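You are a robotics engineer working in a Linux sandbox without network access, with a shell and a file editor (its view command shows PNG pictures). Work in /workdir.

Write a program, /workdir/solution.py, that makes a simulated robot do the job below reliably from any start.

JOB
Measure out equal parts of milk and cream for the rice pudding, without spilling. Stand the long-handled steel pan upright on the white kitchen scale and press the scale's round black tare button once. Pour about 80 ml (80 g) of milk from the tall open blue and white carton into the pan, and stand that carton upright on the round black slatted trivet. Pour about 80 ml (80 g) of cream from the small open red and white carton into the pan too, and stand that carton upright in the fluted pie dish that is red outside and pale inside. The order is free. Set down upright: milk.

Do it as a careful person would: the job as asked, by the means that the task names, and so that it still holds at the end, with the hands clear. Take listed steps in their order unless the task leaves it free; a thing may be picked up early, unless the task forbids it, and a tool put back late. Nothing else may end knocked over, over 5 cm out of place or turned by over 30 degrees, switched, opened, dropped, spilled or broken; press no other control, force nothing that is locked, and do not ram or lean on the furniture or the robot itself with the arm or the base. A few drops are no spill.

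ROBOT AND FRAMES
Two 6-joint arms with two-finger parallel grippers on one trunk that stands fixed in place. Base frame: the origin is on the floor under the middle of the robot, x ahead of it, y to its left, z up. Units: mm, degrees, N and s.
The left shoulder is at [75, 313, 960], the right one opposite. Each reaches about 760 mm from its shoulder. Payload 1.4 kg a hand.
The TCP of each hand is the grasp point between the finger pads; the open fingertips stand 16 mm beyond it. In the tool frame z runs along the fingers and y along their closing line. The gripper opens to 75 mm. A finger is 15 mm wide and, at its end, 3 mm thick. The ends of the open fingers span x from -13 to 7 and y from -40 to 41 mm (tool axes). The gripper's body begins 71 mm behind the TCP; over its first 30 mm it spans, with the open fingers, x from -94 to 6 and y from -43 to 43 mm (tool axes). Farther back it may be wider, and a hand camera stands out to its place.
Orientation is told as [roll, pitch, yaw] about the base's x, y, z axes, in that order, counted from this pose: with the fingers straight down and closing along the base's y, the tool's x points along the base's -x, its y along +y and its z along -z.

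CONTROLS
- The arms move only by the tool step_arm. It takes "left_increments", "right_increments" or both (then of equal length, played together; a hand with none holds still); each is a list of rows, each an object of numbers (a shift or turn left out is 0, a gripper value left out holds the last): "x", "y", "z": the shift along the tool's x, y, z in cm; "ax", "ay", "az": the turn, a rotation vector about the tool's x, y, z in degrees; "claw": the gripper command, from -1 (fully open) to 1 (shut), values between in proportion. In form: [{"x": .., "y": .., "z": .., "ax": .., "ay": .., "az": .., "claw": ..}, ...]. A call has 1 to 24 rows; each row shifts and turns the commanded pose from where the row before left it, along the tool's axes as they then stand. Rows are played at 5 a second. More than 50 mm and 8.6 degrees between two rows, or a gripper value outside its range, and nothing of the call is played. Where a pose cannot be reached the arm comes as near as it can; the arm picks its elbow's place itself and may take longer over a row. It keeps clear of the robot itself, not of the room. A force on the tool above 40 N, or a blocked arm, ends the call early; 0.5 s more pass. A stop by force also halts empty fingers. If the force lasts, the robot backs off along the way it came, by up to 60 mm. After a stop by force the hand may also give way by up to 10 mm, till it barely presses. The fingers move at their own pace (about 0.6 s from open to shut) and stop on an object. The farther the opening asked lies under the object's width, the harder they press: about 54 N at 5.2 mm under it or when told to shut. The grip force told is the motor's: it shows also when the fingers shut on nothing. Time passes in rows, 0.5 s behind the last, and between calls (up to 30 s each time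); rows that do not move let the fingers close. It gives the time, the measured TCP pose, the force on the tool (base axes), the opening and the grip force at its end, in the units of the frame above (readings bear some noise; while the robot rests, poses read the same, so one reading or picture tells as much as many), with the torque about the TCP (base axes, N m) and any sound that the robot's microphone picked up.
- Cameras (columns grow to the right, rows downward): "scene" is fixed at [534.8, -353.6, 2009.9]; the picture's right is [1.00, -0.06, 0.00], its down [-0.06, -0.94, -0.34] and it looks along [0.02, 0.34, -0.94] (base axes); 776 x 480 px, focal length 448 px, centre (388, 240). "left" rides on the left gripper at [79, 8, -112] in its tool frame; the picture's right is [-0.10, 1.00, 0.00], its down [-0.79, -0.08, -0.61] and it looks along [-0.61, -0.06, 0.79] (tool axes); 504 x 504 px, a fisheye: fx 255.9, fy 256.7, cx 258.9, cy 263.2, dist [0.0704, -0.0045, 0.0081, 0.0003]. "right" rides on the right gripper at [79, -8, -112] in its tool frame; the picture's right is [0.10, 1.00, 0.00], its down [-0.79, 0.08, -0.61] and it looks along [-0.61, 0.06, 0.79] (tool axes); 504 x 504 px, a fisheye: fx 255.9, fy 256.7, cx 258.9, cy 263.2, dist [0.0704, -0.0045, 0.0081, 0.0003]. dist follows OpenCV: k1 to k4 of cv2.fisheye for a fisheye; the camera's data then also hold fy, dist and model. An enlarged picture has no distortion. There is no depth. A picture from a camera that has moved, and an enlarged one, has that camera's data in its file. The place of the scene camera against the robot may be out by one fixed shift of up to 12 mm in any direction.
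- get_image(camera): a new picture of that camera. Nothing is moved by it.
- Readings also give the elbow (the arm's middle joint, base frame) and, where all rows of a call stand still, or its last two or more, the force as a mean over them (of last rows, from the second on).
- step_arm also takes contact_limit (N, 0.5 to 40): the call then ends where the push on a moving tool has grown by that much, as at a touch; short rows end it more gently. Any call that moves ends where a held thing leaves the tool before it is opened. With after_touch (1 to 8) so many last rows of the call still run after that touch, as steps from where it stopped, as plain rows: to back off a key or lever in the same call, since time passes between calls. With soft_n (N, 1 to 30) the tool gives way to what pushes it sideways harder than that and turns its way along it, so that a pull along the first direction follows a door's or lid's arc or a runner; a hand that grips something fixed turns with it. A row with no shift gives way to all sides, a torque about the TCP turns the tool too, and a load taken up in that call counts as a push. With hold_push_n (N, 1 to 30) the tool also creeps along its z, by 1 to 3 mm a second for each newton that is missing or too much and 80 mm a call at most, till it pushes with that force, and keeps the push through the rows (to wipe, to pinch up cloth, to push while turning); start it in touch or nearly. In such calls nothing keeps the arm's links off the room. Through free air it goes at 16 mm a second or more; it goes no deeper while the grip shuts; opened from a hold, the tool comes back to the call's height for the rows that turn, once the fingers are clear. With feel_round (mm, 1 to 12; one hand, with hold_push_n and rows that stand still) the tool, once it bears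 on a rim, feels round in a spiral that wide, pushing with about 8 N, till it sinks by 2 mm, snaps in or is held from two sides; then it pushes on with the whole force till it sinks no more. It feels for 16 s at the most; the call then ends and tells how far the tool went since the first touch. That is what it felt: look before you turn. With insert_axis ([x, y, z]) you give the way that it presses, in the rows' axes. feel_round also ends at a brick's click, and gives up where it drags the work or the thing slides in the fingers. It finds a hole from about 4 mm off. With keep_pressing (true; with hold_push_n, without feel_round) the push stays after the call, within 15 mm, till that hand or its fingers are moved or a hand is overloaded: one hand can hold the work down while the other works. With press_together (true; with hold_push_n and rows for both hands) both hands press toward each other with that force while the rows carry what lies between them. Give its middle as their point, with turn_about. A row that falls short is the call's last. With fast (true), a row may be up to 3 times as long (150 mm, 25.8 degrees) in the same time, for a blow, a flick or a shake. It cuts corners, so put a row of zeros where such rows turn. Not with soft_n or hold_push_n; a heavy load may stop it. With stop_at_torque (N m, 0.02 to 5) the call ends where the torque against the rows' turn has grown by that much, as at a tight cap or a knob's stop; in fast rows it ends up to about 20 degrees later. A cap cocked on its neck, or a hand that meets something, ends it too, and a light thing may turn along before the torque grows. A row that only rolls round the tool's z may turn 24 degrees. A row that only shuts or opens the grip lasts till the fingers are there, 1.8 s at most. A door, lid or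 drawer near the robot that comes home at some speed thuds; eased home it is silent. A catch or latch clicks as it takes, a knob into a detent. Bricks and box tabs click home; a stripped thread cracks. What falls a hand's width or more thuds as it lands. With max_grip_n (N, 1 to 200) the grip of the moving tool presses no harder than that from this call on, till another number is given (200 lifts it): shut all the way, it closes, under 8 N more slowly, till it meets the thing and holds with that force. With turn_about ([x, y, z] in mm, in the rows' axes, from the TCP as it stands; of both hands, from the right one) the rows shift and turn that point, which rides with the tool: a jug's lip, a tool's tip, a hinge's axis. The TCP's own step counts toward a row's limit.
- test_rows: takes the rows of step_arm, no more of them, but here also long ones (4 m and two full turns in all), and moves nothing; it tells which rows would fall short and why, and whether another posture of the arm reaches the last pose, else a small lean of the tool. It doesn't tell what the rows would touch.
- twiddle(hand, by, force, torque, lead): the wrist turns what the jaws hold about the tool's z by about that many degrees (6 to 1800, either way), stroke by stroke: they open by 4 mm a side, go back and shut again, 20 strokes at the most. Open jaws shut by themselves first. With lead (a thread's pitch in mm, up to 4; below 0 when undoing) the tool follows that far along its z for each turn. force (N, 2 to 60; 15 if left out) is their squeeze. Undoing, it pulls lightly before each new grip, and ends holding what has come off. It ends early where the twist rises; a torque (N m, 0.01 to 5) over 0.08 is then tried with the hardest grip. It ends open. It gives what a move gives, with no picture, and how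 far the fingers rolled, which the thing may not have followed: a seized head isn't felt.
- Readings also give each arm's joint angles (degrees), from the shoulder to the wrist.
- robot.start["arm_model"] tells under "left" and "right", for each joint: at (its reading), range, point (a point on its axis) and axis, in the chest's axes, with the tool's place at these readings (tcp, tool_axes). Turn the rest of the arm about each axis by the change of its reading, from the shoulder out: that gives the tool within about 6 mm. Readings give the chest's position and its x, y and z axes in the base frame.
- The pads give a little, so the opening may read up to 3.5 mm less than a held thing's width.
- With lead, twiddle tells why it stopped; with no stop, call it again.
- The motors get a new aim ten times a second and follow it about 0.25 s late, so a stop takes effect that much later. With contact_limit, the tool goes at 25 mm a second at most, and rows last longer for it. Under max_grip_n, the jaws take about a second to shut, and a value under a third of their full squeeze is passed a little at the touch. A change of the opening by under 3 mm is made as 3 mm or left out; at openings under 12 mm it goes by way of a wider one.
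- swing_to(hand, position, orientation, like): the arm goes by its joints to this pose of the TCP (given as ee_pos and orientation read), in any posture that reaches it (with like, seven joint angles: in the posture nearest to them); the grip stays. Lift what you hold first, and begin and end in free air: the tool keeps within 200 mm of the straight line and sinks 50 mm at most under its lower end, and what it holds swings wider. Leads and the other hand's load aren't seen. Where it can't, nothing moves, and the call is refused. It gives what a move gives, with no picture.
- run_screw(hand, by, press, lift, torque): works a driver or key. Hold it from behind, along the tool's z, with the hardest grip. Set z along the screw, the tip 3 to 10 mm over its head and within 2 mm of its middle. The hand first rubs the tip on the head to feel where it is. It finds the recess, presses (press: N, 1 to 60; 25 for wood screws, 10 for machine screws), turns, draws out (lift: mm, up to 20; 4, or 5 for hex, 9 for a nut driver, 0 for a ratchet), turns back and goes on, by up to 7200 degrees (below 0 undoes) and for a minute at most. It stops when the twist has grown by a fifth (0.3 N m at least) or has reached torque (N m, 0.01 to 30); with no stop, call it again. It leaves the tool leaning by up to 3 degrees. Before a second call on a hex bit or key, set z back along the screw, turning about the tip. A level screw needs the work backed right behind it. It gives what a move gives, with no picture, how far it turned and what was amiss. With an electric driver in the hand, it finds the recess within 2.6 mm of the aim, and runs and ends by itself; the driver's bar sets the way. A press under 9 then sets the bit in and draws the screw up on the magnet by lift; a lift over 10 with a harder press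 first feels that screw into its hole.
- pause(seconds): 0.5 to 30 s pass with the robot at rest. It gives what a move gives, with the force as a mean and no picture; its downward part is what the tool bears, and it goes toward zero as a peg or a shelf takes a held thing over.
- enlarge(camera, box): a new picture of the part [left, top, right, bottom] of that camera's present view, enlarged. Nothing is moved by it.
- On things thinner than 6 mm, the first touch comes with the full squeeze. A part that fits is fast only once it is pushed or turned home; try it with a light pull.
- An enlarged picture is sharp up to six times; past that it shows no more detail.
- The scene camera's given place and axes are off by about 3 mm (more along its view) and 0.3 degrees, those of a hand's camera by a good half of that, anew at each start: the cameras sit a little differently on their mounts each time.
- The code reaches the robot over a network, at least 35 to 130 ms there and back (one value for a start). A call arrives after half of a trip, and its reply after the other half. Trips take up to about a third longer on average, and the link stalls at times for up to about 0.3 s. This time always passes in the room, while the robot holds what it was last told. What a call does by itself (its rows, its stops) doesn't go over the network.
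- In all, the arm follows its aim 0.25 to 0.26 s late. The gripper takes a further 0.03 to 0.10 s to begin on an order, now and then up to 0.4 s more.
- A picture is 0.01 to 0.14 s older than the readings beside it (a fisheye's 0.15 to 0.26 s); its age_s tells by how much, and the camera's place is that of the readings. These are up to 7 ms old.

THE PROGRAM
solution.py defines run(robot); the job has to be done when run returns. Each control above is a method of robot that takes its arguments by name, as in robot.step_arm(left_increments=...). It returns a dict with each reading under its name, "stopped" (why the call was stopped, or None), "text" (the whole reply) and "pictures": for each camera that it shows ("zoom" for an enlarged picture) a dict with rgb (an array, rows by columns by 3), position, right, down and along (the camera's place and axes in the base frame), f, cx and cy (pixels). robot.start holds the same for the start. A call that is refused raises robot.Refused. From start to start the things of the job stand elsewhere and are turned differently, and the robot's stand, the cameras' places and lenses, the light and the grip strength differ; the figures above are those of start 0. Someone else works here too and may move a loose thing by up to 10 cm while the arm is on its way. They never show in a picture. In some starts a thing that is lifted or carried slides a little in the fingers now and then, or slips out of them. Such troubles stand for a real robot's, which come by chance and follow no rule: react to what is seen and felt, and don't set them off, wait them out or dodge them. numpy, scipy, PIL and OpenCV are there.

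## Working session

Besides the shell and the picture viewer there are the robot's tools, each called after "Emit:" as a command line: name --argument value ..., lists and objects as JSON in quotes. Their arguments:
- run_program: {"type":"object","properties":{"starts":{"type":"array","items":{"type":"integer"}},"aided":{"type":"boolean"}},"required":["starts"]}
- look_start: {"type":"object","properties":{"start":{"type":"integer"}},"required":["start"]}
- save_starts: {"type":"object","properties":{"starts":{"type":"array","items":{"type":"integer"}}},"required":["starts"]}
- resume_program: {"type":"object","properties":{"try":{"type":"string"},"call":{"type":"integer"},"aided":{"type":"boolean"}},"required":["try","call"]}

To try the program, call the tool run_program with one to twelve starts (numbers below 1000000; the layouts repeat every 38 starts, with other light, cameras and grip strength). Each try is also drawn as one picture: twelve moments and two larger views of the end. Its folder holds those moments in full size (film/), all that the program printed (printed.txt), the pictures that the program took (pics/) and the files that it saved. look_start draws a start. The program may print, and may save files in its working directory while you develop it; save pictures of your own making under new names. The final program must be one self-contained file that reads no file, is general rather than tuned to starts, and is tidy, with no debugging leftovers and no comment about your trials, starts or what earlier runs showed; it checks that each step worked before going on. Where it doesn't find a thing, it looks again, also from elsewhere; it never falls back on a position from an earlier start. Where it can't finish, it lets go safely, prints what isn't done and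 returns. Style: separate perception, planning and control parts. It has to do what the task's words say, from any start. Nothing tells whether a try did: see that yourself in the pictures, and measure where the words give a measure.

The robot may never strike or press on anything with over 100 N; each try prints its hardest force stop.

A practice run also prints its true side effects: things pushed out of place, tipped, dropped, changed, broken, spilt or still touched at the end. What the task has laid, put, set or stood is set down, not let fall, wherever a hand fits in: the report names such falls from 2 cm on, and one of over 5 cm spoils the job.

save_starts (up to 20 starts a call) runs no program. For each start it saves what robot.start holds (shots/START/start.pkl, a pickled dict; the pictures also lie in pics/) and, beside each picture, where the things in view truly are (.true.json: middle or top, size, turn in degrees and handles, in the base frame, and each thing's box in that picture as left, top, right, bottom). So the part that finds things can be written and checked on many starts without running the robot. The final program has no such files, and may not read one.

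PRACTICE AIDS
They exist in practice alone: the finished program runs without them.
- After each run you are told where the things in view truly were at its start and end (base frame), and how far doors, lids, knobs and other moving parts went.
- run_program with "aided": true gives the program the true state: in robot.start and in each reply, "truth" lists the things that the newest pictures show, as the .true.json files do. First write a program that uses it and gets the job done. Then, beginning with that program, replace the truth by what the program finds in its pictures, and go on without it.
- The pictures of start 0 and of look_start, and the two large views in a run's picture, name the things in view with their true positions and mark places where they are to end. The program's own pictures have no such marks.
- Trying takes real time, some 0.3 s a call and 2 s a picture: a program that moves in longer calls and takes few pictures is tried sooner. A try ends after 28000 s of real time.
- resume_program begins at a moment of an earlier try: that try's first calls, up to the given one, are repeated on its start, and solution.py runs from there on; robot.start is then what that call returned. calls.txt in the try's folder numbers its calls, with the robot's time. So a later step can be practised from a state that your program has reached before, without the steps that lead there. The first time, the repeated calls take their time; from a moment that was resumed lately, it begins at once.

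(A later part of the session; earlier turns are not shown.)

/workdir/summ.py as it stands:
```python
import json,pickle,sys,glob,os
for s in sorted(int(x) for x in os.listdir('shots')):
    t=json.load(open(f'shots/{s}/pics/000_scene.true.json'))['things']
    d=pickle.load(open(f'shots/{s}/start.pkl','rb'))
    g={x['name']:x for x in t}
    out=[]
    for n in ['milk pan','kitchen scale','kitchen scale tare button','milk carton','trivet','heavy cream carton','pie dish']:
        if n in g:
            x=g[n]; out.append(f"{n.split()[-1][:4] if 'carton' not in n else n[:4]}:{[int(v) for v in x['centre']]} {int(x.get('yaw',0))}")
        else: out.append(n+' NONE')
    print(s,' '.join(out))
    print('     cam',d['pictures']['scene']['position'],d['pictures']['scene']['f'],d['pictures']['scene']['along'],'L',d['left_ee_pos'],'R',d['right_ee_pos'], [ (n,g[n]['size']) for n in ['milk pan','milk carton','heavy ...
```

```bash
cd /workdir; cat src/g_job.py
```

```text
# ---------------------------------------------------------------------------
# The job
# ---------------------------------------------------------------------------

PORTION, SHORTFALL, DRY_TILT = 80.0, 4.0, 48.0
STANDS = {"pan": "scale", "milk": "trivet", "cream": "dish"}
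SUPPORTS = {"scale": (PLATFORM, 36.0), "trivet": (TRIVET_TOP * UP, 42.0), "dish": (DISH_FLOOR * UP, 66.0)}
LOADS = {"pan": (3.8, (18.0, 0.0, 38.0)), "milk": (2.0, (0.0, 0.0, 80.0)), "cream": (1.8, (0.0, 0.0, 50.0))}
SURVEY = np.array([(0, -18, 76, 80, 0, 0), (28, -18, 76, 80, -10, -25), (30, 5, 50, 79, -25, 15), (0, 10, 36, 78, 0, 0),
                   (-30, 0, 58, 79, 25, -15), (-28, -30, 82, 78, 10, 25), (0, -27, 100, 48, 0, 0)], float)
MAX_SETBACKS, MAX_STEPS, AWKWARD = 14, 45, 35.0


def survey_joints(side, number):
    sign = -1.0 if side == "left" else 1.0
    return SURVEY[number] * (sign, 1, 1, 1, -sign, sign) + (10, 0, 0, 0, 90, 0)


class Job:
    """Does whichever step is due, and gets over setbacks by looking and planning anew."""

    def __init__(self, robot):
        self.world = World()
        self.body = Body(robot, self.world)
        self.counter = np.empty((0, 2))
        self.seen, self.checked, self.blind_spots = set(), set(), []
        self.tared, self.finished, self.zero, self.poured = False, False, {}, {}

    # Knowing where things are

    def room(self, side, parked=False):
        joints = {side: survey_joints(side, 0) for side in SIDES} if parked else self.body.joints()
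        return Room(self.world, side, self.counter, joints, self.body.gaps())

    def stands(self, name):
        """Whether a thing rests on its stand."""
        if name in self.world.holder or not {name, STANDS[name]} <= set(self.world.anchor):
            return False
        middle, radius = SUPPORTS[STANDS[name]]
        offset = (inverse(self.world.pose(STANDS[name])) @ self.world.pose(name))[:3, 3] - middle
        return length(offset[:2]) < radius and abs(offset[2]) < 6.0

    def note_ground(self):
        self.counter = np.vstack([self.counter, footprints(self.world)])
        self.counter = self.counter[ConvexHull(self.counter).vertices]

    def survey(self):
        """Look over the counter from several sides, to learn the arms' errors and find the things."""
        body, views = self.body, []
        body.swing({side: arm_joints(side, shift(z=max(0.0, 1025.0 - arm.reading[2, 3])) @ arm.reading)
                    for side, arm in body.arms.items()})
        for number in (*range(1, len(SURVEY)), 0):
            if not views:
                body.swing({side: survey_joints(side, 0) for side in SIDES})
            body.swing({side: survey_joints(side, number) for side in SIDES})
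            views += body.views()
        calibrate(self.world, views)
        if not [name for name in MODELS if detect(self.world, name, views)]:
            raise Trouble("none of the things is found")
        self.note_ground()

    def look(self):
        """Follow the things in new pictures, and break off the step if one has been moved."""
        world, views = self.world, self.body.views()
        before = {name: world.pose(name) for name in world.resting()}
        world.drift()
        self.seen = {name for name in MODELS if name in world.anchor and track(world, name, views)}
        for name, pose in before.items():
            change = to_vector(inverse(pose) @ world.pose(name))
            if length(change[:3]) > 14.0 or (MODELS[name].symmetry and abs(change[5]) > 9.0):
                self.note_ground()
                raise Setback(f"the {name} has been moved")
        return views

    def need(self, name):
        if name not in self.seen | self.checked:
            raise Lost(name)

    def find(self, name):
        """Look for a thing from several places with the free hands."""
        world, views = self.world, []
        known = name in world.anchor
        places = [world.pose(name)[:3, 3]] if known else []
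        for place in places + [np.array([560.0, y, COUNTER]) for y in (280.0, -280.0, 0.0)]:
            room = min((self.room(side) for side in SIDES if not self.body.load(side)),
                       key=lambda room: abs(room.facing(place)))
            lookouts = Lookouts(room, place + 30.0 * UP, (40.0, 50.0, 60.0))
            for tool in lookouts.rank(room.neighbour, room.neighbour)[1][:3]:
                self.body.set_gap(room.side, OPENING)
                views = views[-6:] + self.travel(room.side, tool)
                if name in self.seen or detect(world, name, views):
                    self.checked.add(name)
                    self.note_ground()
                    return
        raise Trouble(f"the {name} is not found standing upright")

    def weigh(self, sides=SIDES):
        """What the scale shows to the first hand that can read it, or None."""
        for side in sides:
            view = self.body.close_up(side, carry(self.world.pose("scale"), DISPLAY[None])[0], 42.0)
            grams = view and read_display(self.world, view)
            if grams is not None:
                return grams
        return None

    def watch(self, side, lookouts):
        """Take a hand to a lookout from which it reads the scale, and give the reading."""
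        fresh = [tool for tool in lookouts if all(length(tool[:3, 3] - spot) > 40.0 for spot in self.blind_spots)]
        self.body.set_gap(side, OPENING)
        for tool in fresh or lookouts:
            self.travel(side, tool)
            grams = self.weigh([side])
            if grams is not None:
                return grams
            self.blind_spots.append(tool[:3, 3])
        raise Setback("the scale's display cannot be read")

    # Moving

    def travel(self, side, goal):
        """Take a hand through free room to a pose, looking at each stop; gives the last pictures."""
        body, load = self.body, self.body.load(side)
        states = route(self.room(side), body.tool(side), goal, body.arms[side].gap, load)
        for start, end in zip(states, states[1:]):
            pieces = int(span(start, end) / 300.0) + 1
            for state in between(start, end, np.arange(1, pieces + 1) / pieces):
                body.go(side, hand_pose(*state), CARRY_SPEED if load else FREE_SPEED)
                views = self.look()
        return views

    def park(self, side):
        if abs(self.body.arms[side].aim - survey_joints(side, 0)).max() > 3.0:
            self.travel(side, self.world.tool(side, survey_joints(side, 0)))
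        self.body.set_gap(side, OPENING)

    # Steps

    def take(self, name):
        """Grip a thing and lift it."""
        world, body, stand, pour = self.world, self.body, STANDS[name], self.to_pour(name)
        room = self.room("left" if world.pose(name)[1, 3] > 0 else "right", parked=True)
        cost, side, grip = plan_grip(room, name, stand, pour)
        if not cost < AWKWARD:
            cost, side, grip = plan_grip(room, name, None, False)
        if side is None:
            raise Trouble(f"the {name} is out of reach")
        self.park(other(side))
        way = plan_way_out(self.room(side), name, world.pose(name), inverse(grip), STANDOFF)[1]
        body.set_gap(side, opening(name))
        self.travel(side, drawn_back(world.pose(name) @ grip, way, STANDOFF))
        self.need(name)
        for _ in range(2):
            body.go(side, drawn_back(world.pose(name) @ grip, way, 0.0))
            body.trim(side)
            self.look()
        self.need(name)
        body.go(side, drawn_back(world.pose(name) @ grip, way, 0.0))
        body.go(side, world.pose(name) @ grip)
        body.set_gap(side, 0.0)
        if not body.holds(side, name):
            body.set_gap(side, opening(name))
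            body.go(side, drawn_back(body.tool(side), way, STANDOFF))
            raise Lost(name)
        arm, held = body.arms[side], inverse(grip)
        world.put(name, held, side)
        arm.point = carry(held, np.array([LOADS[name][1]]))[0]
        body.bear(side, LOADS[name][0] - 0.0098 * self.poured.get(name, 0.0))
        body.go(side, shift(z=LIFT) @ body.tool(side))
        body.trim(side, 3, weighing=True)
        self.look()

    def leave(self, name, stand, place):
        """Set a held thing down and let go; place gives its pose by the latest pictures."""
        world, body, side = self.world, self.body, self.world.holder[name]
        arm = body.arms[side]

        def tool(height):
            return shift(z=height) @ place() @ inverse(world.pose(name))

        self.travel(side, tool(HOVER[stand]))
        if stand in MODELS:
            self.need(stand)
        body.go(side, tool(20.0))
        body.trim(side, weighing=True)
        self.look()
        body.go(side, tool(16.0))
        body.go(side, tool(-4.0), 0.5 * NEAR_SPEED)
        body.bear(side, -0.3, 5)
        held = world.pose(name)
        pose = world.tool(side, arm.joints) @ held
        if abs(pose[2, 3] - place()[2, 3]) > 12.0:
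            body.bear(side, LOADS[name][0])
            body.go(side, tool(HOVER[stand]))
            raise Setback(f"the {name} does not come to rest on the {stand}")
        arm.force = 0.0
        body.play(side, [arm.joints] * 2)
        world.put(name, shift(*pose[:2, 3], place()[2, 3]) @ turn("z", heading(pose[:3, 0])))
        body.set_gap(side, opening(name))
        way = plan_way_out(self.room(side), name, pose, held, 20.0)[1]
        body.go(side, drawn_back(body.tool(side), way, 20.0))
        self.look()
        self.need(name)

    def tare(self):
        """Press the tare button, and see that the display goes to zero."""
        world, body = self.world, self.body
        plans = {side: plan_press(self.room(side, parked=True)) for side in SIDES}
        side = min(SIDES, key=lambda side: plans[side][0] + (side == "left"))
        cost, press = plans[side]
        if np.isinf(cost):
            raise Trouble("the tare button is out of reach")
        self.park(other(side))
        body.set_gap(side, 0.0)
        self.travel(side, shift(z=70.0) @ world.pose("scale") @ press)
        if self.weigh([side, other(side)]) != 0:
            self.need("scale")
            for height in (30.0, 14.0):
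                body.go(side, shift(z=height) @ world.pose("scale") @ press)
                body.trim(side)
                self.look()
            body.arms[side].point = FINGERTIP
            body.go(side, shift(z=8.0) @ world.pose("scale") @ press)
            body.go(side, shift(z=-2.0) @ world.pose("scale") @ press, 0.5 * NEAR_SPEED)
            body.bear(side, -2.5, 3)
            body.bear(side, 0.0, 2)
            body.go(side, shift(z=70.0) @ world.pose("scale") @ press)
            body.wait(3.0)
            self.look()
        for _ in range(3):
            grams = self.weigh([side, other(side)])
            if grams is None:
                room = self.room(side)
                grams = self.watch(side, room.display_lookouts.rank(room.neighbour, room.neighbour)[1])
            if abs(grams) <= 1:
                self.tared = True
                return
            body.wait(2.0)
        raise Setback("the scale has not gone to zero")

    def pour(self, name, way, limit, lookouts):
        """Pour a portion from a held carton while the other hand watches the display."""
        world, body, side = self.world, self.body, self.world.holder[name]
        grams = self.watch(other(side), lookouts)
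        zero, tilt = self.zero.setdefault(name, grams), 0.0

        def tool(tilts):
            return pouring(name, world.pose("pan"), way, tilts) @ inverse(world.pose(name))

        def tip(goal, speed=None):
            nonlocal tilt
            parts = eased(min(int(np.pi / 2 * abs(goal - tilt) / speed / ROW_TIME) + 2, ROWS_PER_CALL)) if speed else [1.0]
            tilts, tilt = between(tilt, goal, parts), goal
            body.follow(side, tool(tilts))

        def read(last):
            for _ in range(2):
                grams = self.weigh([other(side)])
                if grams is not None and -4.0 <= grams - zero - last <= 45.0:
                    body.arms[side].force -= 0.0098 * (grams - zero - last)
                    return grams - zero
            self.blind_spots.append(body.tool(other(side))[:3, 3])
            raise Setback("the scale's display cannot be read")

        self.travel(side, tool(np.array(0.0)))
        self.need("pan")
        try:
            tip(DRY_TILT, 22.0)
            body.trim(side, weighing=True)
            self.look()
            tip(DRY_TILT, 22.0)
            grams = read(grams - zero)
            while grams < PORTION - SHORTFALL and tilt < limit:
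                doser, waited = Doser(MODELS[name], PORTION, grams, body.time), 0
                while not doser.enough() and waited < 8:
                    tip(min(tilt + doser.step(tilt), limit))
                    doser.note(read(doser.grams), body.time)
                    waited += tilt >= limit and doser.rate < 0.5
                if waited < 8:
                    tip(tilt - min(doser.degrees(tilt, 6.0), 7.0), 6.0)
                body.wait(1.0)
                grams = read(doser.grams)
            self.poured[name] = grams
        finally:
            if name in world.holder:
                tip(min(tilt, max(tilt - 25.0, DRY_TILT)), 10.0)
                tip(min(tilt, DRY_TILT), 20.0)
                tip(0.0, 22.0)
        body.trim(side, weighing=True)
        self.look()

    def to_pour(self, name):
        return name != "pan" and name not in self.poured

    def use(self, name):
        """Do what is due with a held thing, or else set it aside to take it better."""
        world, stand, held = self.world, STANDS[name], self.world.pose(name)
        room = self.room(world.holder[name])
        if self.to_pour(name) and self.stands("pan"):
            cost, *plan = plan_pour(room, name, held)
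            if cost < AWKWARD:
                return self.pour(name, *plan)
        else:
            if stand not in world.anchor:
                raise Lost(stand)
            cost, pose = plan_stand(self.room(room.side, parked=True), name, held, stand)
            if cost < AWKWARD:
                if plan_stand(room, name, held, stand)[0] > cost + 1.0 or stand == "scale":
                    self.park(other(room.side))
                return self.leave(name, stand, lambda: world.pose(stand) @ pose)
        self.park(other(room.side))
        cost, spot = plan_spot(self.room(room.side, parked=True), name, held, stand, self.to_pour(name))
        if np.isinf(cost):
            raise Trouble(f"there is no way to go on with the {name}")
        return self.leave(name, "counter", lambda: spot)

    def step(self):
        """Do the step that is due."""
        for name in self.world.holder:
            return self.use(name)
        for name, stand in STANDS.items():
            for thing in {name, stand} - set(self.world.anchor):
                raise Lost(thing)
            if self.to_pour(name) or not self.stands(name):
                return self.take(name)
            if not self.tared:
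                return self.tare()
        for side in SIDES:
            self.park(side)
        self.look()
        self.finished = all(map(self.stands, STANDS))

    def work(self):
        self.survey()
        setbacks, lost = 0, None
        for _ in range(MAX_STEPS):
            try:
                if lost:
                    self.find(lost)
                else:
                    self.step()
                    self.checked.clear()
                lost = None
            except Setback as setback:
                lost, setbacks = setback.args[0] if isinstance(setback, Lost) else lost, setbacks + 1
                if setbacks > MAX_SETBACKS:
                    raise
            if self.finished:
                return
        raise Trouble("it takes too many steps")

    def let_go(self):
        """Stand whatever is held where it is safe, and draw the hands back."""
        for name, side in list(self.world.holder.items()):
            for _ in range(3):
                with contextlib.suppress(Trouble):
                    if name in self.world.holder:
                        spot = plan_spot(self.room(side), name, self.world.pose(name))[1]
                        if spot is not None:
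                            self.leave(name, "counter", lambda: spot)
        for side in SIDES:
            with contextlib.suppress(Trouble):
                if len(self.counter) and not self.body.load(side):
                    self.park(side)

    def undone(self):
        """What is not done, in words."""
        missing = [f"the {name} is not on the {STANDS[name]}" for name in STANDS if not self.stands(name)]
        missing += [] if self.tared else ["the scale is not tared"]
        return missing + [f"{self.poured.get(name, 0):.0f} g of {name} are measured out, not {PORTION:.0f} g"
                          for name in ("milk", "cream") if abs(self.poured.get(name, 0) - PORTION) > 10.0]


def run(robot):
    job = Job(robot)
    try:
        job.work()
    except (Trouble, robot.Refused) as trouble:
        print(f"Stopped: {'cannot see the ' if isinstance(trouble, Lost) else ''}{trouble}.")
        job.let_go()
    missing = job.undone()
    print("Not done: " + "; ".join(missing) + "." if missing else
          "Done: {milk:.0f} g of milk and {cream:.0f} g of cream are in the pan.".format(**job.poured))
```

```bash
cd /workdir; cat sim.py; cat off.py; cat crop.py; cat mont.py
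```

```text
"""kinematic dry run with perfect perception"""
import sol,sys,time,pickle,json,traceback
from sol import *
from off import truth_pose,TN,read_pose
np.set_printoptions(precision=1,suppress=True,linewidth=200)
def things(s):
    ts=sum([json.load(open(f'shots/{s}/pics/000_{c}.true.json'))['things'] for c in('scene','left','right')],[])
    T={n:truth_pose(n,ts) for n in TN}
    if T['scale'] is None:
        b=[t for t in ts if 'tare' in t['name']][0]['centre'];T['scale']=shift(b[0]+86,b[1]+55,900)
    return T
class R:
    class Refused(Exception): pass
    def __init__(s,n,seed):
        s.start=pickle.load(open(f'shots/{n}/start.pkl','rb'));s.T=things(n);s.t=0;s.rng=np.random.default_rng(seed+1000*int(n));s.mv=s.rng.choice(list(TN)) if seed else None;s.mt=s.rng.uniform(40,200)
        s.cmd={h:read_pose(s.start,h) for h in SIDES};s.gap={h:75 for h in SIDES};s.held={};s.vol=dict(milk=s.rng.uniform(140,300),cream=s.rng.uniform(120,220));s.g=0;s.tare=0;s.calls=0;s.pics=0;s.minc=99;s.ev=[]
    def rep(s):
        r=dict(time=s.t,stopped=None)
        for h in SIDES:
            P=s.cmd[h];r[h+'_ee_pos']=P[:3,3];r[h+'_orientation']=Rotation.from_matrix(P[:3,:3]@np.diag([-1.,1,-1])).as_euler('xyz',degrees=True);r[h+'_joint angles']=np.insert(arm_joints(h,P),2,0);r[h+'_finger_gap']=s.gap[h]
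        return r
    def flow(s,dt):
        s.t+=dt
        for h,(n,P) in s.held.items():
            s.T[n]=s.cmd[h]@P
            if n!='pan' and lean(s.T[n])>30:
                m=MODELS[n];w=m.width-2;th=np.radians(lean(s.T[n]));z=np.linspace(0,m.height,200)
                hs=np.arange(0,40,.25)[:,None];V=(np.clip(w/2-10+((m.lip[2]-z)*np.cos(th)+hs)/np.sin(th),0,w).mean(1)*w*m.height/1000);H=np.interp(s.vol[n],V,hs[:,0])
                q=min(.7*H**1.5*dt,max(s.vol[n]-V[0],0));s.vol[n]-=q;s.g+=q
        if s.mv and s.t>s.mt and s.mv not in [n for n,P in s.held.values()] and not(s.mv in('scale','pan') and s.tare) and not any(length(s.T[s.mv][:2,3]-s.T[k][:2,3])<70 for k in s.T if k!=s.mv):
            for _ in range(50):
                a=s.rng.uniform(0,6.3);d=s.rng.uniform(40,100);P=shift(d*np.cos(a),d*np.sin(a))@s.T[s.mv]@turn('z',s.rng.uniform(-25,25));pts=carry(P,MODELS[s.mv].skin)
                if P[0,3]>s.T['scale'][0,3]-170 and P[0,3]<s.T['scale'][0,3]+(170 if s.mv=='dish' else 80) and all(MODELS[k].distance(s.T[k],pts).min()>8 for k in s.T if k!=s.mv) and all(ball_distance(pts,arm_balls(arm_frames(h,arm_joints(h,s.cmd[h])),75)).min()>120 for h in SIDES):
                    s.T[s.mv]=P;s.ev.append(f'MOVE {s.mv}');s.mv=None;break
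    def step_arm(s,**k):
        s.calls+=1
        for i in range(max(map(len,k.values()))):
            for h in SIDES:
                if h+'_increments' not in k: continue
                r=k[h+'_increments'][i];v=np.array([r.get(a,0) for a in('x','y','z','ax','ay','az')])*[10,10,10,1,1,1];assert length(v[:3])<=50 and length(v[3:])<=8.6
                s.cmd[h]=s.cmd[h]@to_pose(v);q=arm_joints(h,s.cmd[h]);assert np.isfinite(q).all()
                if 'claw' in r:
                    g=37.5*(1-r['claw']);p=s.cmd[h][:3,3]
                    if g<1 and h not in s.held and s.gap[h]>1:
                        for n in STANDS:
                            if MODELS[n].distance(s.T[n],p[None])[0]<0: s.held[h]=n,inverse(s.cmd[h])@s.T[n];s.ev.append(f'{h[0]}:{n}')
                    if h in s.held and g>MODELS[s.held[h][0]].width: del s.held[h]
                    s.gap[h]=MODELS[s.held[h][0]].width if h in s.held else g
                if length(carry(s.cmd[h],FINGERTIP[None])[0]-carry(s.T['scale'],BUTTON[None])[0])<6: s.tare=1
            s.flow(.2)
        s.flow(.6);return s.rep()
    def pause(s,seconds): s.flow(seconds+.1);return s.rep()
_route=sol.route
def troute(room,*a):
    t=time.time();r=_route(room,*a)
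    if VERB: print(room.side,'load' if a[3] else 'free','%.1fs'%(time.time()-t),*[x[:4].round() for x in r])
    return r
sol.route=troute;import os;VERB=os.environ.get('V');sol.MAX_SETBACKS=4
def go(n,seed):
    r=R(n,seed);sol.FRICTION=sol.FRICTION*0+1e-3;sol.STIFFNESS=sol.STIFFNESS*0+1e5
    sol.Arm.correct=lambda s,w:False
    def views(b): b.wait(.5);r.pics+=2;return []
    def track(w,n,v):
        h=w.holder.get(n);w.put(n,inverse(r.cmd[h])@r.T[n] if h else shift(*r.T[n][:2,3],w.pose(n)[2,3] if n in w.anchor else 900)@turn('z',heading(r.T[n][:3,0])),h);return True
    def weigh(j,sides=0): r.pics+=1;r.flow(.15);return round(r.g+389*(1-r.tare))
    sol.Body.views=views;sol.track=sol.detect=track;sol.calibrate=lambda w,v:1;sol.Job.weigh=weigh
    oi=sol.Setback.__init__;sol.Setback.__init__=lambda s,*a:(r.ev.append('!'+a[0]),Exception.__init__(s,*a))[1]
    t=time.time();print(n,seed,end=' ')
    try: run(r)
    except Exception: traceback.print_exc()
    print('    t%.0f calls %d pics %d cpu %.0f g%.0f'%(r.t,r.calls,r.pics,time.time()-t,r.g),r.ev,flush=True)
if __name__=='__main__':
    for n in sys.argv[2:]: go(n,int(sys.argv[1]))
from sol import *
import pickle,time,sys
from mont import mont
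np.set_printoptions(precision=2,suppress=True,linewidth=200)
TN={'scale':'kitchen scale','pan':'milk pan','milk':'milk carton','cream':'heavy cream carton','dish':'pie dish','trivet':'trivet'}
def read_pose(r,h):
    T=shift(*r[h+'_ee_pos']);T[:3,:3]=Rotation.from_euler('xyz',r[h+'_orientation'],degrees=True).as_matrix()@np.diag([-1.,1,-1]);return T
def truth_pose(n,ts):
    t=[t for t in ts if t['name']==TN[n]]
    if not t: return None
    t=t[0];z=t['foot_top_z'][0]
    if n=='pan': return shift(*t['centre'][:2],z)@turn('z',t['yaw'])@shift(-74.5,2.5,0)
    return shift(*t['centre'][:2],z)@turn('z',t['yaw']+(90 if n=='scale' else 0))
def load(s):
    st,log=pickle.load(open(f'runs/013_start{s}/log.pkl','rb'))
    M={h:inverse(read_pose(st,h))@camera_pose(st['pictures'][h]) for h in SIDES}
    V=[View(h,r['pictures'][h],M[h],{k:arm_joints(k,read_pose(a,k)) for k in SIDES},dict(left=75,right=75)) for h,a,r,c in log]
    ts=sum([r['truth'] for h,a,r,c in log],[])
    return V,{n:truth_pose(n,ts) for n in TN}
def draw(w,v,names,k=1,state=None):
    im=cv2.resize((255*(v.rgb[...,::-1]/255)**.7).astype('uint8'),None,fx=k,fy=k,interpolation=cv2.INTER_CUBIC)
    for n in names:
        p,_,sh=outline(MODELS[n].edges,w.seen(n,v,state),v)
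        for u in (p[sh]+.5)*k-.5: cv2.circle(im,(int(round(u[0])),int(round(u[1]))),1 if k>1 else 0,(0,255,0),-1)
    return im
def errs(w,T,names):
    A=np.array([w.pose(n)[:2,3] for n in names]);B=np.array([T[n][:2,3] for n in names]);a,b=A-A.mean(0),B-B.mean(0)
    th=np.degrees(np.arctan2((b[:,0]*a[:,1]-b[:,1]*a[:,0]).sum(),(a*b).sum()));e=a-b@turn('z',th)[:2,:2].T
    o=f'frame {A.mean(0)-B.mean(0)} {th:.1f} |'
    for n,x in zip(names,e):
        sy=MODELS[n].symmetry or 360;dy=(heading(w.pose(n)[:3,0])-heading(T[n][:3,0])-th+sy/2)%sy-sy/2
        o+=f' {n} {x[0]:.1f},{x[1]:.1f}'+(f',{dy:.1f}d' if MODELS[n].symmetry else '')
    return o
if __name__=='__main__':
  for s in sys.argv[1:]:
    V,T=load(s);w=World();t0=time.time();q=calibrate(w,V);t1=time.time()
    print(s,'inl %.2f'%q)
    o=''
    for n in MODELS:
        P=search(w,n,V,(600,0,900),(320,560));f=[best_fit(w,n,V,[p]) for p in P];o+=f' {n} '+'/'.join('%.2f'%x[1] for x in f)
        w.adopt(max(f,key=lambda x:x[1])[0])
    print('  ',o,'t %.1f %.1f'%(t1-t0,time.time()-t1));print('  ',errs(w,T,[n for n in MODELS if T[n] is not None]))
    pickle.dump(w,open(f'v/w{s}.pkl','wb'))
from off import *
def crop(w,v,n,size=330,names=None):
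    p,_,sh=outline(MODELS[n].edges,w.seen(n,v),v)
    if sh.sum()<8: return None
    c=(p.min(0)+p.max(0))/2;k=size/(np.ptp(p,axis=0).max()+16)
    im=cv2.warpAffine((255*(v.rgb[...,::-1]/255)**.6).astype('uint8'),np.array([[k,0,size/2-k*c[0]],[0,k,size/2-k*c[1]]]),(size,size),flags=cv2.INTER_CUBIC)
    for u in (p[sh]-c)*k+size/2: cv2.circle(im,(int(round(u[0])),int(round(u[1]))),1,(0,255,0),-1)
    return im[::-1,::-1].copy()
if __name__=='__main__':
    s=sys.argv[1];V,T=load(s);w=pickle.load(open(f'v/w{s}.pkl','rb'));ims=[]
    for n,ids in dict(scale=[6,7,5,0],pan=[6,4,0,8],dish=[7,5,1,6],milk=[6,7],cream=[7,1],trivet=[6,4,8,12]).items():
        for i in ids:
            im=crop(w,V[i],n);ims.append(im if im is not None else np.zeros((330,330,3),'uint8'))
    mont(ims,5,'v/a.png')
import sys,cv2,numpy as np
def mont(files,cols,out,scale=1,labels=None):
    ims=[cv2.imread(f) if isinstance(f,str) else f for f in files]
    h=max(i.shape[0] for i in ims); w=max(i.shape[1] for i in ims)
    rows=(len(ims)+cols-1)//cols
    M=np.zeros((rows*h,cols*w,3),np.uint8)
    for k,i in enumerate(ims):
        i=i.copy()
        if labels: cv2.putText(i,str(labels[k]),(5,22),0,0.7,(0,255,255),2)
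        M[k//cols*h:k//cols*h+i.shape[0],k%cols*w:k%cols*w+i.shape[1]]=i
    if scale!=1: M=cv2.resize(M,None,fx=scale,fy=scale,interpolation=cv2.INTER_AREA)
    cv2.imwrite(out,M)
if __name__=='__main__':
    mont(sys.argv[4:],int(sys.argv[2]),sys.argv[1],float(sys.argv[3]),[f.split('/')[-1][:-4] for f in sys.argv[4:]])
```

```bash
cd /workdir; df -h . | tail -1; du -sh runs shots v; ls runs/012_start13 | head; ls runs/012_start13/pics | head -8; head -c 600 runs/012_start13/calls.txt; echo; cat solution.py | head -40; python summ.py | head -45
```

```text
/dev/vda        252G  2.1G   80G   3% /
543M	runs
147M	shots
49M	v
calls.txt
film
film.png
log.pkl
pics
printed.txt
solution.py
112_right.json
112_right.png
136_scene.json
136_scene.png
137_zoom.json
137_zoom.png
139_zoom.json
139_zoom.png
1 1.6 s step_arm
2 3.1 s step_arm
3 6.3 s step_arm
4 8.2 s step_arm
5 11.5 s step_arm
6 12.5 s step_arm
7 13.5 s step_arm
8 14.4 s step_arm
9 15.4 s step_arm
10 16.4 s step_arm
11 17.3 s step_arm
12 18.3 s step_arm
13 19.3 s step_arm
14 20.2 s step_arm
15 21.2 s step_arm
16 22.2 s step_arm
17 23.1 s step_arm
18 24.1 s step_arm
19 25.1 s step_arm
20 26.0 s step_arm
21 27.0 s step_arm
22 28.0 s step_arm
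23 28.9 s step_arm
24 29.9 s step_arm
25 33.3 s step_arm
26 36.9 s step_arm
27 37.8 s step_arm
28 38.8 s step_arm
29 39.8 s step_arm
30 41.1 s step_arm
31 42.1 s step_arm
32 44.1 s step_arm
33 44
import sys; sys.path.insert(0,'/workdir/dev')
from kin import *
import pickle
np.set_printoptions(precision=1,suppress=True,linewidth=200)
SURVEY=[(0,-18,76,80,0,0),(28,-18,76,80,-10,-25),(30,5,50,79,-25,15),(0,10,36,78,0,0),(-30,0,58,79,25,-15),(-28,-30,82,78,10,25),(0,-27,100,48,0,0)]
def joints(h,s):
    g=-1 if h=='left' else 1
    return np.array([g*s[0]+10,s[1],s[2],s[3],90-g*s[4],g*s[5]],float)
def run(robot):
    H=('left','right');st=robot.start
    cur={h:(np.array(st[h+'_ee_pos']),rpy(st[h+'_orientation'])) for h in H}
    def play(P):
        rows={}
        for h in H:
            rows[h]=[]
            for p,R in P[h]:
                cp,cR=cur[h];d=cR.T@(p-cp);a=Rot.from_matrix(cR.T@R).as_rotvec(degrees=True)
                rows[h].append(dict(zip(('x','y','z','ax','ay','az'),map(float,[*d/10,*a]))));cur[h]=p,R
        for i in range(0,len(rows[h]),24): r=robot.step_arm(**{h+'_increments':rows[h][i:i+24] for h in H})
        return r
    def ease(n): return (1-np.cos(np.pi*np.arange(1,n+1)/n))/2
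    play({h:[(cur[h][0]+UP*t*max(0,1025-cur[h][0][2]),cur[h][1]) for t in ease(7)] for h in H})
    q={h:ik(h,*cur[h]) for h in H};log=[];osc=[]
    for s in SURVEY:
        g={h:joints(h,s) for h in H};n=2
        while 1:
            P={h:[fk(h,q[h]+(g[h]-q[h])*t) for t in ease(n)] for h in H}
            if all(np.linalg.norm(a[0]-b[0])<45 and np.degrees(Rot.from_matrix(a[1].T@b[1]).magnitude())<8 for h in H for a,b in zip([cur[h]]+P[h],P[h])):break
            n+=1
        r0=play(P);q=g;r=play({h:[cur[h]] for h in H})
        osc.append([np.abs(np.array(r[h+'_joint angles'])-r0[h+'_joint angles']).max() for h in H])
        for h in H: log.append((h,r,robot.get_image(camera=h),cur[h]))
    print(np.array(osc).T.ravel(),r['time'])
    pickle.dump((st,log),open('log.pkl','wb'))
0 pan:[488, 326, 949] 90 scal:[570, -20, 909] -90 butt:[484, -75, 919] 0 milk:[633, 146, 1016] -35 triv:[616, 330, 909] -90 heav:[537, -383, 966] 95 dish:[739, -264, 922] -93
     cam [ 534.8 -353.6 2009.9] 447.7 [ 0.0207  0.3415 -0.9397] L [316.7, 547.0, 885.7] R [306.6, -302.5, 884.6] [('milk pan', [288.0, 145.0, 98.0]), ('milk carton', [69.0, 69.0, 233.0]), ('heavy cream carton', [57.0, 57.0, 133.0]), ('kitchen scale', [170.0, 220.0, 18.0]), ('pie dish', [252.0, 254.0, 45.0]), ('trivet', [180.0, 180.0, 18.0])]
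1 pan:[483, 325, 949] 90 scal:[570, -20, 909] -90 butt:[484, -75, 919] 0 milk:[615, 172, 1016] 162 triv:[615, 330, 909] -90 heav:[436, -201, 966] 108 dish:[696, -294, 922] -103
     cam [ 607.8 1082.4 1258.2] 659.4 [-0.1735 -0.9609 -0.2158] L [305.2, 558.1, 887.1] R [306.2, -302.5, 884.4] [('milk pan', [288.0, 145.0, 98.0]), ('milk carton', [69.0, 69.0, 233.0]), ('heavy cream carton', [57.0, 57.0, 133.0]), ('kitchen scale', [170.0, 220.0, 18.0]), ('pie dish', [252.0, 254.0, 45.0]), ('trivet', [180.0, 180.0, 18.0])]
2 pan:[483, 325, 949] 90 scal:[570, -20, 909] -90 butt:[484, -75, 919] 0 milk:[625, 149, 1016] 65 triv:[615, 330, 909] -90 heav:[487, -363, 966] -158 dish:[717, -275, 922] 97
     cam [ 568.9 1055.1 1355.7] 659.4 [-0.1016 -0.9415 -0.3213] L [313.3, 547.2, 887.2] R [305.3, -298.3, 884.0] [('milk pan', [288.0, 145.0, 98.0]), ('milk carton', [69.0, 69.0, 233.0]), ('heavy cream carton', [57.0, 57.0, 133.0]), ('kitchen scale', [170.0, 220.0, 18.0]), ('pie dish', [252.0, 254.0, 45.0]), ('trivet', [180.0, 180.0, 18.0])]
3 pan:[433, 275, 949] 90 scal:[520, -70, 909] -90 butt:[434, -125, 919] 0 milk:[573, 73, 1016] -71 triv:[565, 280, 909] -90 heav:[392, -242, 966] 20 dish:[690, -330, 922] 172
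     cam [  36.2   19.3 1492.5] 301.7 [ 0.6216  0.1461 -0.7696] L [306.6, 302.3, 1033.6] R [237.0, -463.0, 1034.6] [('milk pan', [288.0, 145.0, 98.0]), ('milk carton', [69.0, 69.0, 233.0]), ('heavy cream carton', [57.0, 57.0, 133.0]), ('kitchen scale', [170.0, 220.0, 18.0]), ('pie dish', [252.0, 254.0, 45.0]), ('trivet', [180.0, 180.0, 18.0])]
4 pan:[483, 125, 949] 90 scal:[570, -220, 909] -90 butt:[484, -275, 919] 0 milk:[621, -64, 1016] 13 triv:[615, 130, 909] -90 heav:[460, -391, 966] 166 dish:[735, -462, 922] 86
     cam [ 417.2 1182.2 1299.7] 659.4 [ 0.0953 -0.9771 -0.1904] L [306.0, 300.4, 885.0] R [306.6, -300.5, 884.4] [('milk pan', [288.0, 145.0, 98.0]), ('milk carton', [69.0, 69.0, 233.0]), ('heavy cream carton', [57.0, 57.0, 133.0]), ('kitchen scale', [170.0, 220.0, 18.0]), ('pie dish', [252.0, 254.0, 45.0]), ('trivet', [180.0, 180.0, 18.0])]
5 pan:[483, 325, 949] 90 scal:[570, -20, 909] -90 butt:[484, -75, 919] 0 milk:[558, 122, 1016] 12 triv:[615, 330, 909] -90 heav:[449, -188, 966] 74 dish:[740, -297, 922] 104
     cam [ 577.9 1059.1 1399.1] 659.4 [-0.0957 -0.9298 -0.3555] L [307.9, 553.8, 887.8] R [306.4, -299.3, 884.2] [('milk pan', [288.0, 145.0, 98.0]), ('milk carton', [69.0, 69.0, 233.0]), ('heavy cream carton', [57.0, 57.0, 133.0]), ('kitchen scale', [170.0, 220.0, 18.0]), ('pie dish', [252.0, 254.0, 45.0]), ('trivet', [180.0, 180.0, 18.0])]
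6 pan:[483, 325, 949] 90 scal:[570, -20, 909] -90 butt:[484, -75, 919] 0 milk:[624, 149, 1016] 174 triv:[615, 330, 909] -90 heav:[508, -231, 966] 3 dish:[710, -282, 922] -165
     cam [ 305.5 1008.3 1434. ] 648.9 [ 0.2198 -0.8947 -0.3889] L [308.6, 552.5, 886.4] R [306.1, -300.5, 884.9] [('milk pan', [288.0, 145.0, 98.0]), ('milk carton', [69.0, 69.0, 233.0]), ('heavy cream carton', [57.0, 57.0, 133.0]), ('kitchen scale', [170.0, 220.0, 18.0]), ('pie dish', [252.0, 254.0, 45.0]), ('trivet', [180.0, 180.0, 18.0])]
7 pan:[532, 365, 949] 88 scal:[670, -20, 909] -90 butt:[584, -75, 919] 0 milk:[628, 127, 1016] -157 triv:[715, 330, 909] -90 heav:[525, -182, 966] -172 dish:[740, -309, 922] -87
     cam [1017.3  906.6 1471.4] 659.4 [-0.4897 -0.76   -0.4274] L [305.3, 556.5, 887.3] R [397.0, -301.1, 884.5] [('milk pan', [288.0, 145.0, 98.0]), ('milk carton', [69.0, 69.0, 233.0]), ('heavy cream carton', [57.0, 57.0, 133.0]), ('kitchen scale', [170.0, 220.0, 18.0]), ('pie dish', [252.0, 254.0, 45.0]), ('trivet', [180.0, 180.0, 18.0])]
8 pan:[483, 325, 949] 90 scal:[570, -20, 909] -90 butt:[484, -75, 919] 0 milk:[655, 164, 1016] -89 triv:[615, 330, 909] -90 heav:[498, -328, 966] -159 dish:[746, -300, 922] 84
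     cam [ 128.4  939.9 1439.8] 461.3 [ 0.3763 -0.7883 -0.4867] L [311.9, 547.7, 886.7] R [302.7, -298.2, 884.6] [('milk pan', [288.0, 145.0, 98.0]), ('milk carton', [69.0, 69.0, 233.0]), ('heavy cream carton', [57.0, 57.0, 133.0]), ('kitchen scale', [170.0, 220.0, 18.0]), ('pie dish', [252.0, 254.0, 45.0]), ('trivet', [180.0, 180.0, 18.0])]
9 pan:[483, 325, 949] 90 scal:[570, -20, 909] -90 butt:[484, -75, 919] 0 milk:[646, 140, 1016] -172 triv:[615, 330, 909] -90 heav:[472, -341, 966] -95 dish:[746, -279, 922] 84
     cam [  40.1    7.1 1495.3] 381.6 [ 0.6621  0.0542 -0.7474] L [313.3, 545.2, 888.2] R [306.1, -301.9, 884.8] [('milk pan', [288.0, 145.0, 98.0]), ('milk carton', [69.0, 69.0, 233.0]), ('heavy cream carton', [57.0, 57.0, 133.0]), ('kitchen scale', [170.0, 220.0, 18.0]), ('pie dish', [252.0, 254.0, 45.0]), ('trivet', [180.0, 180.0, 18.0])]
10 pan:[483, 325, 949] 90 scal:[570, -20, 909] -90 butt:[484, -75, 919] 0 milk:[639, 130, 1016] -126 triv:[615, 330, 909] -90 heav:[489, -367, 966] -163 dish:[694, -288, 922] -2
     cam [ 430.5 1371.1 1484. ] 659.4 [ 0.0754 -0.9444 -0.3201] L [319.5, 545.8, 888.6] R [307.5, -298.0, 883.6] [('milk pan', [288.0, 145.0, 98.0]), ('milk carton', [69.0, 69.0, 233.0]), ('heavy cream carton', [57.0, 57.0, 133.0]), ('kitchen scale', [170.0, 220.0, 18.0]), ('pie dish', [252.0, 254.0, 45.0]), ('trivet', [180.0, 180.0, 18.0])]
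11 pan:[483, 225, 949] 90 scal:[570, -120, 909] -90 butt:[484, -175, 919] 0 milk:[622, 78, 1016] -119 triv:[615, 230, 909] -90 heav:[464, -336, 966] 75 dish:[737, -377, 922] -86
     cam [ 446.5  853.2 1451.2] 577.6 [ 0.0824 -0.8944 -0.4396] L [307.4, 297.9, 884.4] R [300.2, -245.5, 884.5] [('milk pan', [288.0, 145.0, 98.0]), ('milk carton', [69.0, 69.0, 233.0]), ('heavy cream carton', [57.0, 57.0, 133.0]), ('kitchen scale', [170.0, 220.0, 18.0]), ('pie dish', [252.0, 254.0, 45.0]), ('trivet', [180.0, 180.0, 18.0])]
12 pan:[483, 325, 949] 90 scal:[570, -20, 909] -90 butt:[484, -75, 919] 0 milk:[618, 169, 1016] -155 triv:[615, 330, 909] -90 heav:[511, -262, 966] -68 dish:[750, -289, 922] 179
     cam [  50.8    7.  1514.8] 313.2 [ 0.8042  0.0576 -0.5915] L [309.1, 553.8, 887.8] R [306.3, -302.5, 884.3] [('milk pan', [288.0, 145.0, 98.0]), ('milk carton', [69.0, 69.0, 233.0]), ('heavy cream carton', [57.0, 57.0, 133.0]), ('kitchen scale', [170.0, 220.0, 18.0]), ('pie dish', [252.0, 254.0, 45.0]), ('trivet', [180.0, 180.0, 18.0])]
13 pan:[483, 325, 949] 90 scal:[570, -20, 909] -90 butt:[484, -75, 919] 0 milk:[625, 137, 1016] -66 triv:[615, 330, 909] -90 heav:[526, -268, 966] -119 dish:[735, -296, 922] -95
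     cam [ 170.3   76.3 2052.7] 609.2 [ 0.3464 -0.0369 -0.9374] L [311.3, 550.5, 889.1] R [306.6, -302.1, 884.4] [('milk pan', [288.0, 145.0, 98.0]), ('milk carton', [69.0, 69.0, 233.0]), ('heavy cream carton', [57.0, 57.0, 133.0]), ('kitchen scale', [170.0, 220.0, 18.0]), ('pie dish', [252.0, 254.0, 45.0]), ('trivet', [180.0, 180.0, 18.0])]
14 pan:[433, 275, 949] 90 scal:[520, -70, 909] -90 butt:[434, -125, 919] 0 milk:[587, 117, 1016] 153 triv:[565, 280, 909] -90 heav:[451, -249, 966] -128 dish:[660, -320, 922] 167
     cam [ 636.   929.7 1371.5] 638.3 [-0.2122 -0.9095 -0.3574] L [306.1, 297.8, 1032.7] R [237.5, -462.5, 1034.3] [('milk pan', [288.0, 145.0, 98.0]), ('milk carton', [69.0, 69.0, 233.0]), ('heavy cream carton', [57.0, 57.0, 133.0]), ('kitchen scale', [170.0, 220.0, 18.0]), ('pie dish', [252.0, 254.0, 45.0]), ('trivet', [180.0, 180.0, 18.0])]
15 pan:[483, 225, 949] 90 scal:[570, -120, 909] -90 butt:[484, -175, 919] 0 milk:[620, 82, 1016] -159 triv:[615, 230, 909] -90 heav:[539, -315, 966] -92 dish:[731, -354, 922] 87
     cam [ -85.7  892.4 1781.1] 650.5 [ 0.4475 -0.6867 -0.5729] L [306.7, 300.1, 885.4] R [307.6, -300.2, 884.4] [('milk pan', [288.0, 145.0, 98.0]), ('milk carton', [69.0, 69.0, 233.0]), ('heavy cream carton', [57.0, 57.0, 133.0]), ('kitchen scale', [170.0, 220.0, 18.0]), ('pie dish', [252.0, 254.0, 45.0]), ('trivet', [180.0, 180.0, 18.0])]
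16 pan:[483, 375, 949] 90 kitchen scale NONE butt:[484, -25, 919] 0 milk:[629, 226, 1016] 71 triv:[615, 380, 909] -90 heav:[420, -229, 966] 163 dish:[671, -202, 922] 3
     cam [ 587.8 1008.8 1483.5] 585.8 [-0.1306 -0.875  -0.4662] L [282.6, 575.3, 887.8] R [291.2, -377.7, 884.3] [('milk pan', [288.0, 145.0, 98.0]), ('milk carton', [69.0, 69.0, 233.0]), ('heavy cream carton', [57.0, 57.0, 133.0]), ('pie dish', [252.0, 254.0, 45.0]), ('trivet', [180.0, 180.0, 18.0])]
17 pan:[483, 325, 949] 90 scal:[570, -20, 909] -90 butt:[484, -75, 919] 0 milk:[613, 120, 1016] 0 triv:[615, 330, 909] -90 heav:[390, -205, 966] 139 dish:[750, -292, 922] -175
     cam [ 297.6 1000.5 1435.6] 642.5 [ 0.2283 -0.8914 -0.3914] L [307.4, 553.4, 887.1] R [293.8, -378.0, 884.8] [('milk pan', [288.0, 145.0, 98.0]), ('milk carton', [69.0, 69.0, 233.0]), ('heavy cream carton', [57.0, 57.0, 133.0]), ('kitchen scale', [170.0, 220.0, 18.0]), ('pie dish', [252.0, 254.0, 45.0]), ('trivet', [180.0, 180.0, 18.0])]
18 pan:[483, 325, 949] 90 scal:[570, -20, 909] -90 butt:[484, -75, 919] 0 milk:[631, 135, 1016] 17 triv:[615, 330, 909] -90 heav:[491, -357, 966] 129 dish:[716, -274, 922] -169
     cam [ 387.8  994.6 1498.4] 610.2 [ 0.1389 -0.8811 -0.452 ] L [313.9, 544.8, 888.6] R [307.1, -302.4, 884.8] [('milk pan', [288.0, 145.0, 98.0]), ('milk carton', [69.0, 69.0, 233.0]), ('heavy cream carton', [57.0, 57.0, 133.0]), ('kitchen scale', [170.0, 220.0, 18.0]), ('pie dish', [252.0, 254.0, 45.0]), ('trivet', [180.0, 180.0, 18.0])]
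19 pan:[483, 325, 949] 90 scal:[570, -20, 909] -90 butt:[484, -75, 919] 0 milk:[627, 157, 1016] -24 triv:[615, 330, 909] -90 heav:[521, -299, 966] -33 dish:[737, -254, 922] -92
     cam [  43.9   16.2 1503.1] 389.8 [ 0.7154  0.129  -0.6867] L [310.3, 552.8, 888.1] R [306.9, -299.0, 884.8] [('milk pan', [288.0, 145.0, 98.0]), ('milk carton', [69.0, 69.0, 233.0]), ('heavy cream carton', [57.0, 57.0, 133.0]), ('kitchen scale', [170.0, 220.0, 18.0]), ('pie dish', [252.0, 254.0, 45.0]), ('trivet', [180.0, 180.0, 18.0])]
20 pan:[483, 225, 949] 90 scal:[570, -120, 909] -90 butt:[484, -175, 919] 0 milk:[628, 38, 1016] -13 triv:[615, 230, 909] -90 heav:[496, -290, 966] 24 dish:[688, -351, 922] -180
     cam [ 344.1  854.3 1374.6] 615.0 [ 0.1993 -0.9085 -0.3673] L [308.8, 300.1, 885.9] R [303.3, -302.2, 884.7] [('milk pan', [288.0, 145.0, 98.0]), ('milk carton', [69.0, 69.0, 233.0]), ('heavy cream carton', [57.0, 57.0, 133.0]), ('kitchen scale', [170.0, 220.0, 18.0]), ('pie dish', [252.0, 254.0, 45.0]), ('trivet', [180.0, 180.0, 18.0])]
21 pan:[483, 325, 949] 90 scal:[570, -20, 909] -90 butt:[484, -75, 919] 0 milk:[627, 175, 1016] -70 triv:[615, 330, 909] -90 heav:[515, -384, 966] 101 dish:[699, -319, 922] 176
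     cam [ 148.   139.6 2045.6] 554.3 [ 0.3548 -0.1152 -0.9278] L [315.5, 546.1, 887.1] R [307.3, -302.4, 884.4] [('milk pan', [288.0, 145.0, 98.0]), ('milk carton', [69.0, 69.0, 233.0]), ('heavy cream carton', [57.0, 57.0, 133.0]), ('kitchen scale', [170.0, 220.0, 18.0]), ('pie dish', [252.0, 254.0, 45.0]), ('trivet', [180.0, 180.0, 18.0])]
22 pan:[483, 325, 949] 90 scal:[570, -20, 909] -90 butt:[484, -75, 919] 0 milk:[632, 161, 1016] -113 triv:[615, 330, 909] -90 heav:[526, -378, 966] -147 dish:[709, -259, 922] 178Exception ignored on flushing sys.stdout:
BrokenPipeError: [Errno 32] Broken pipe
```

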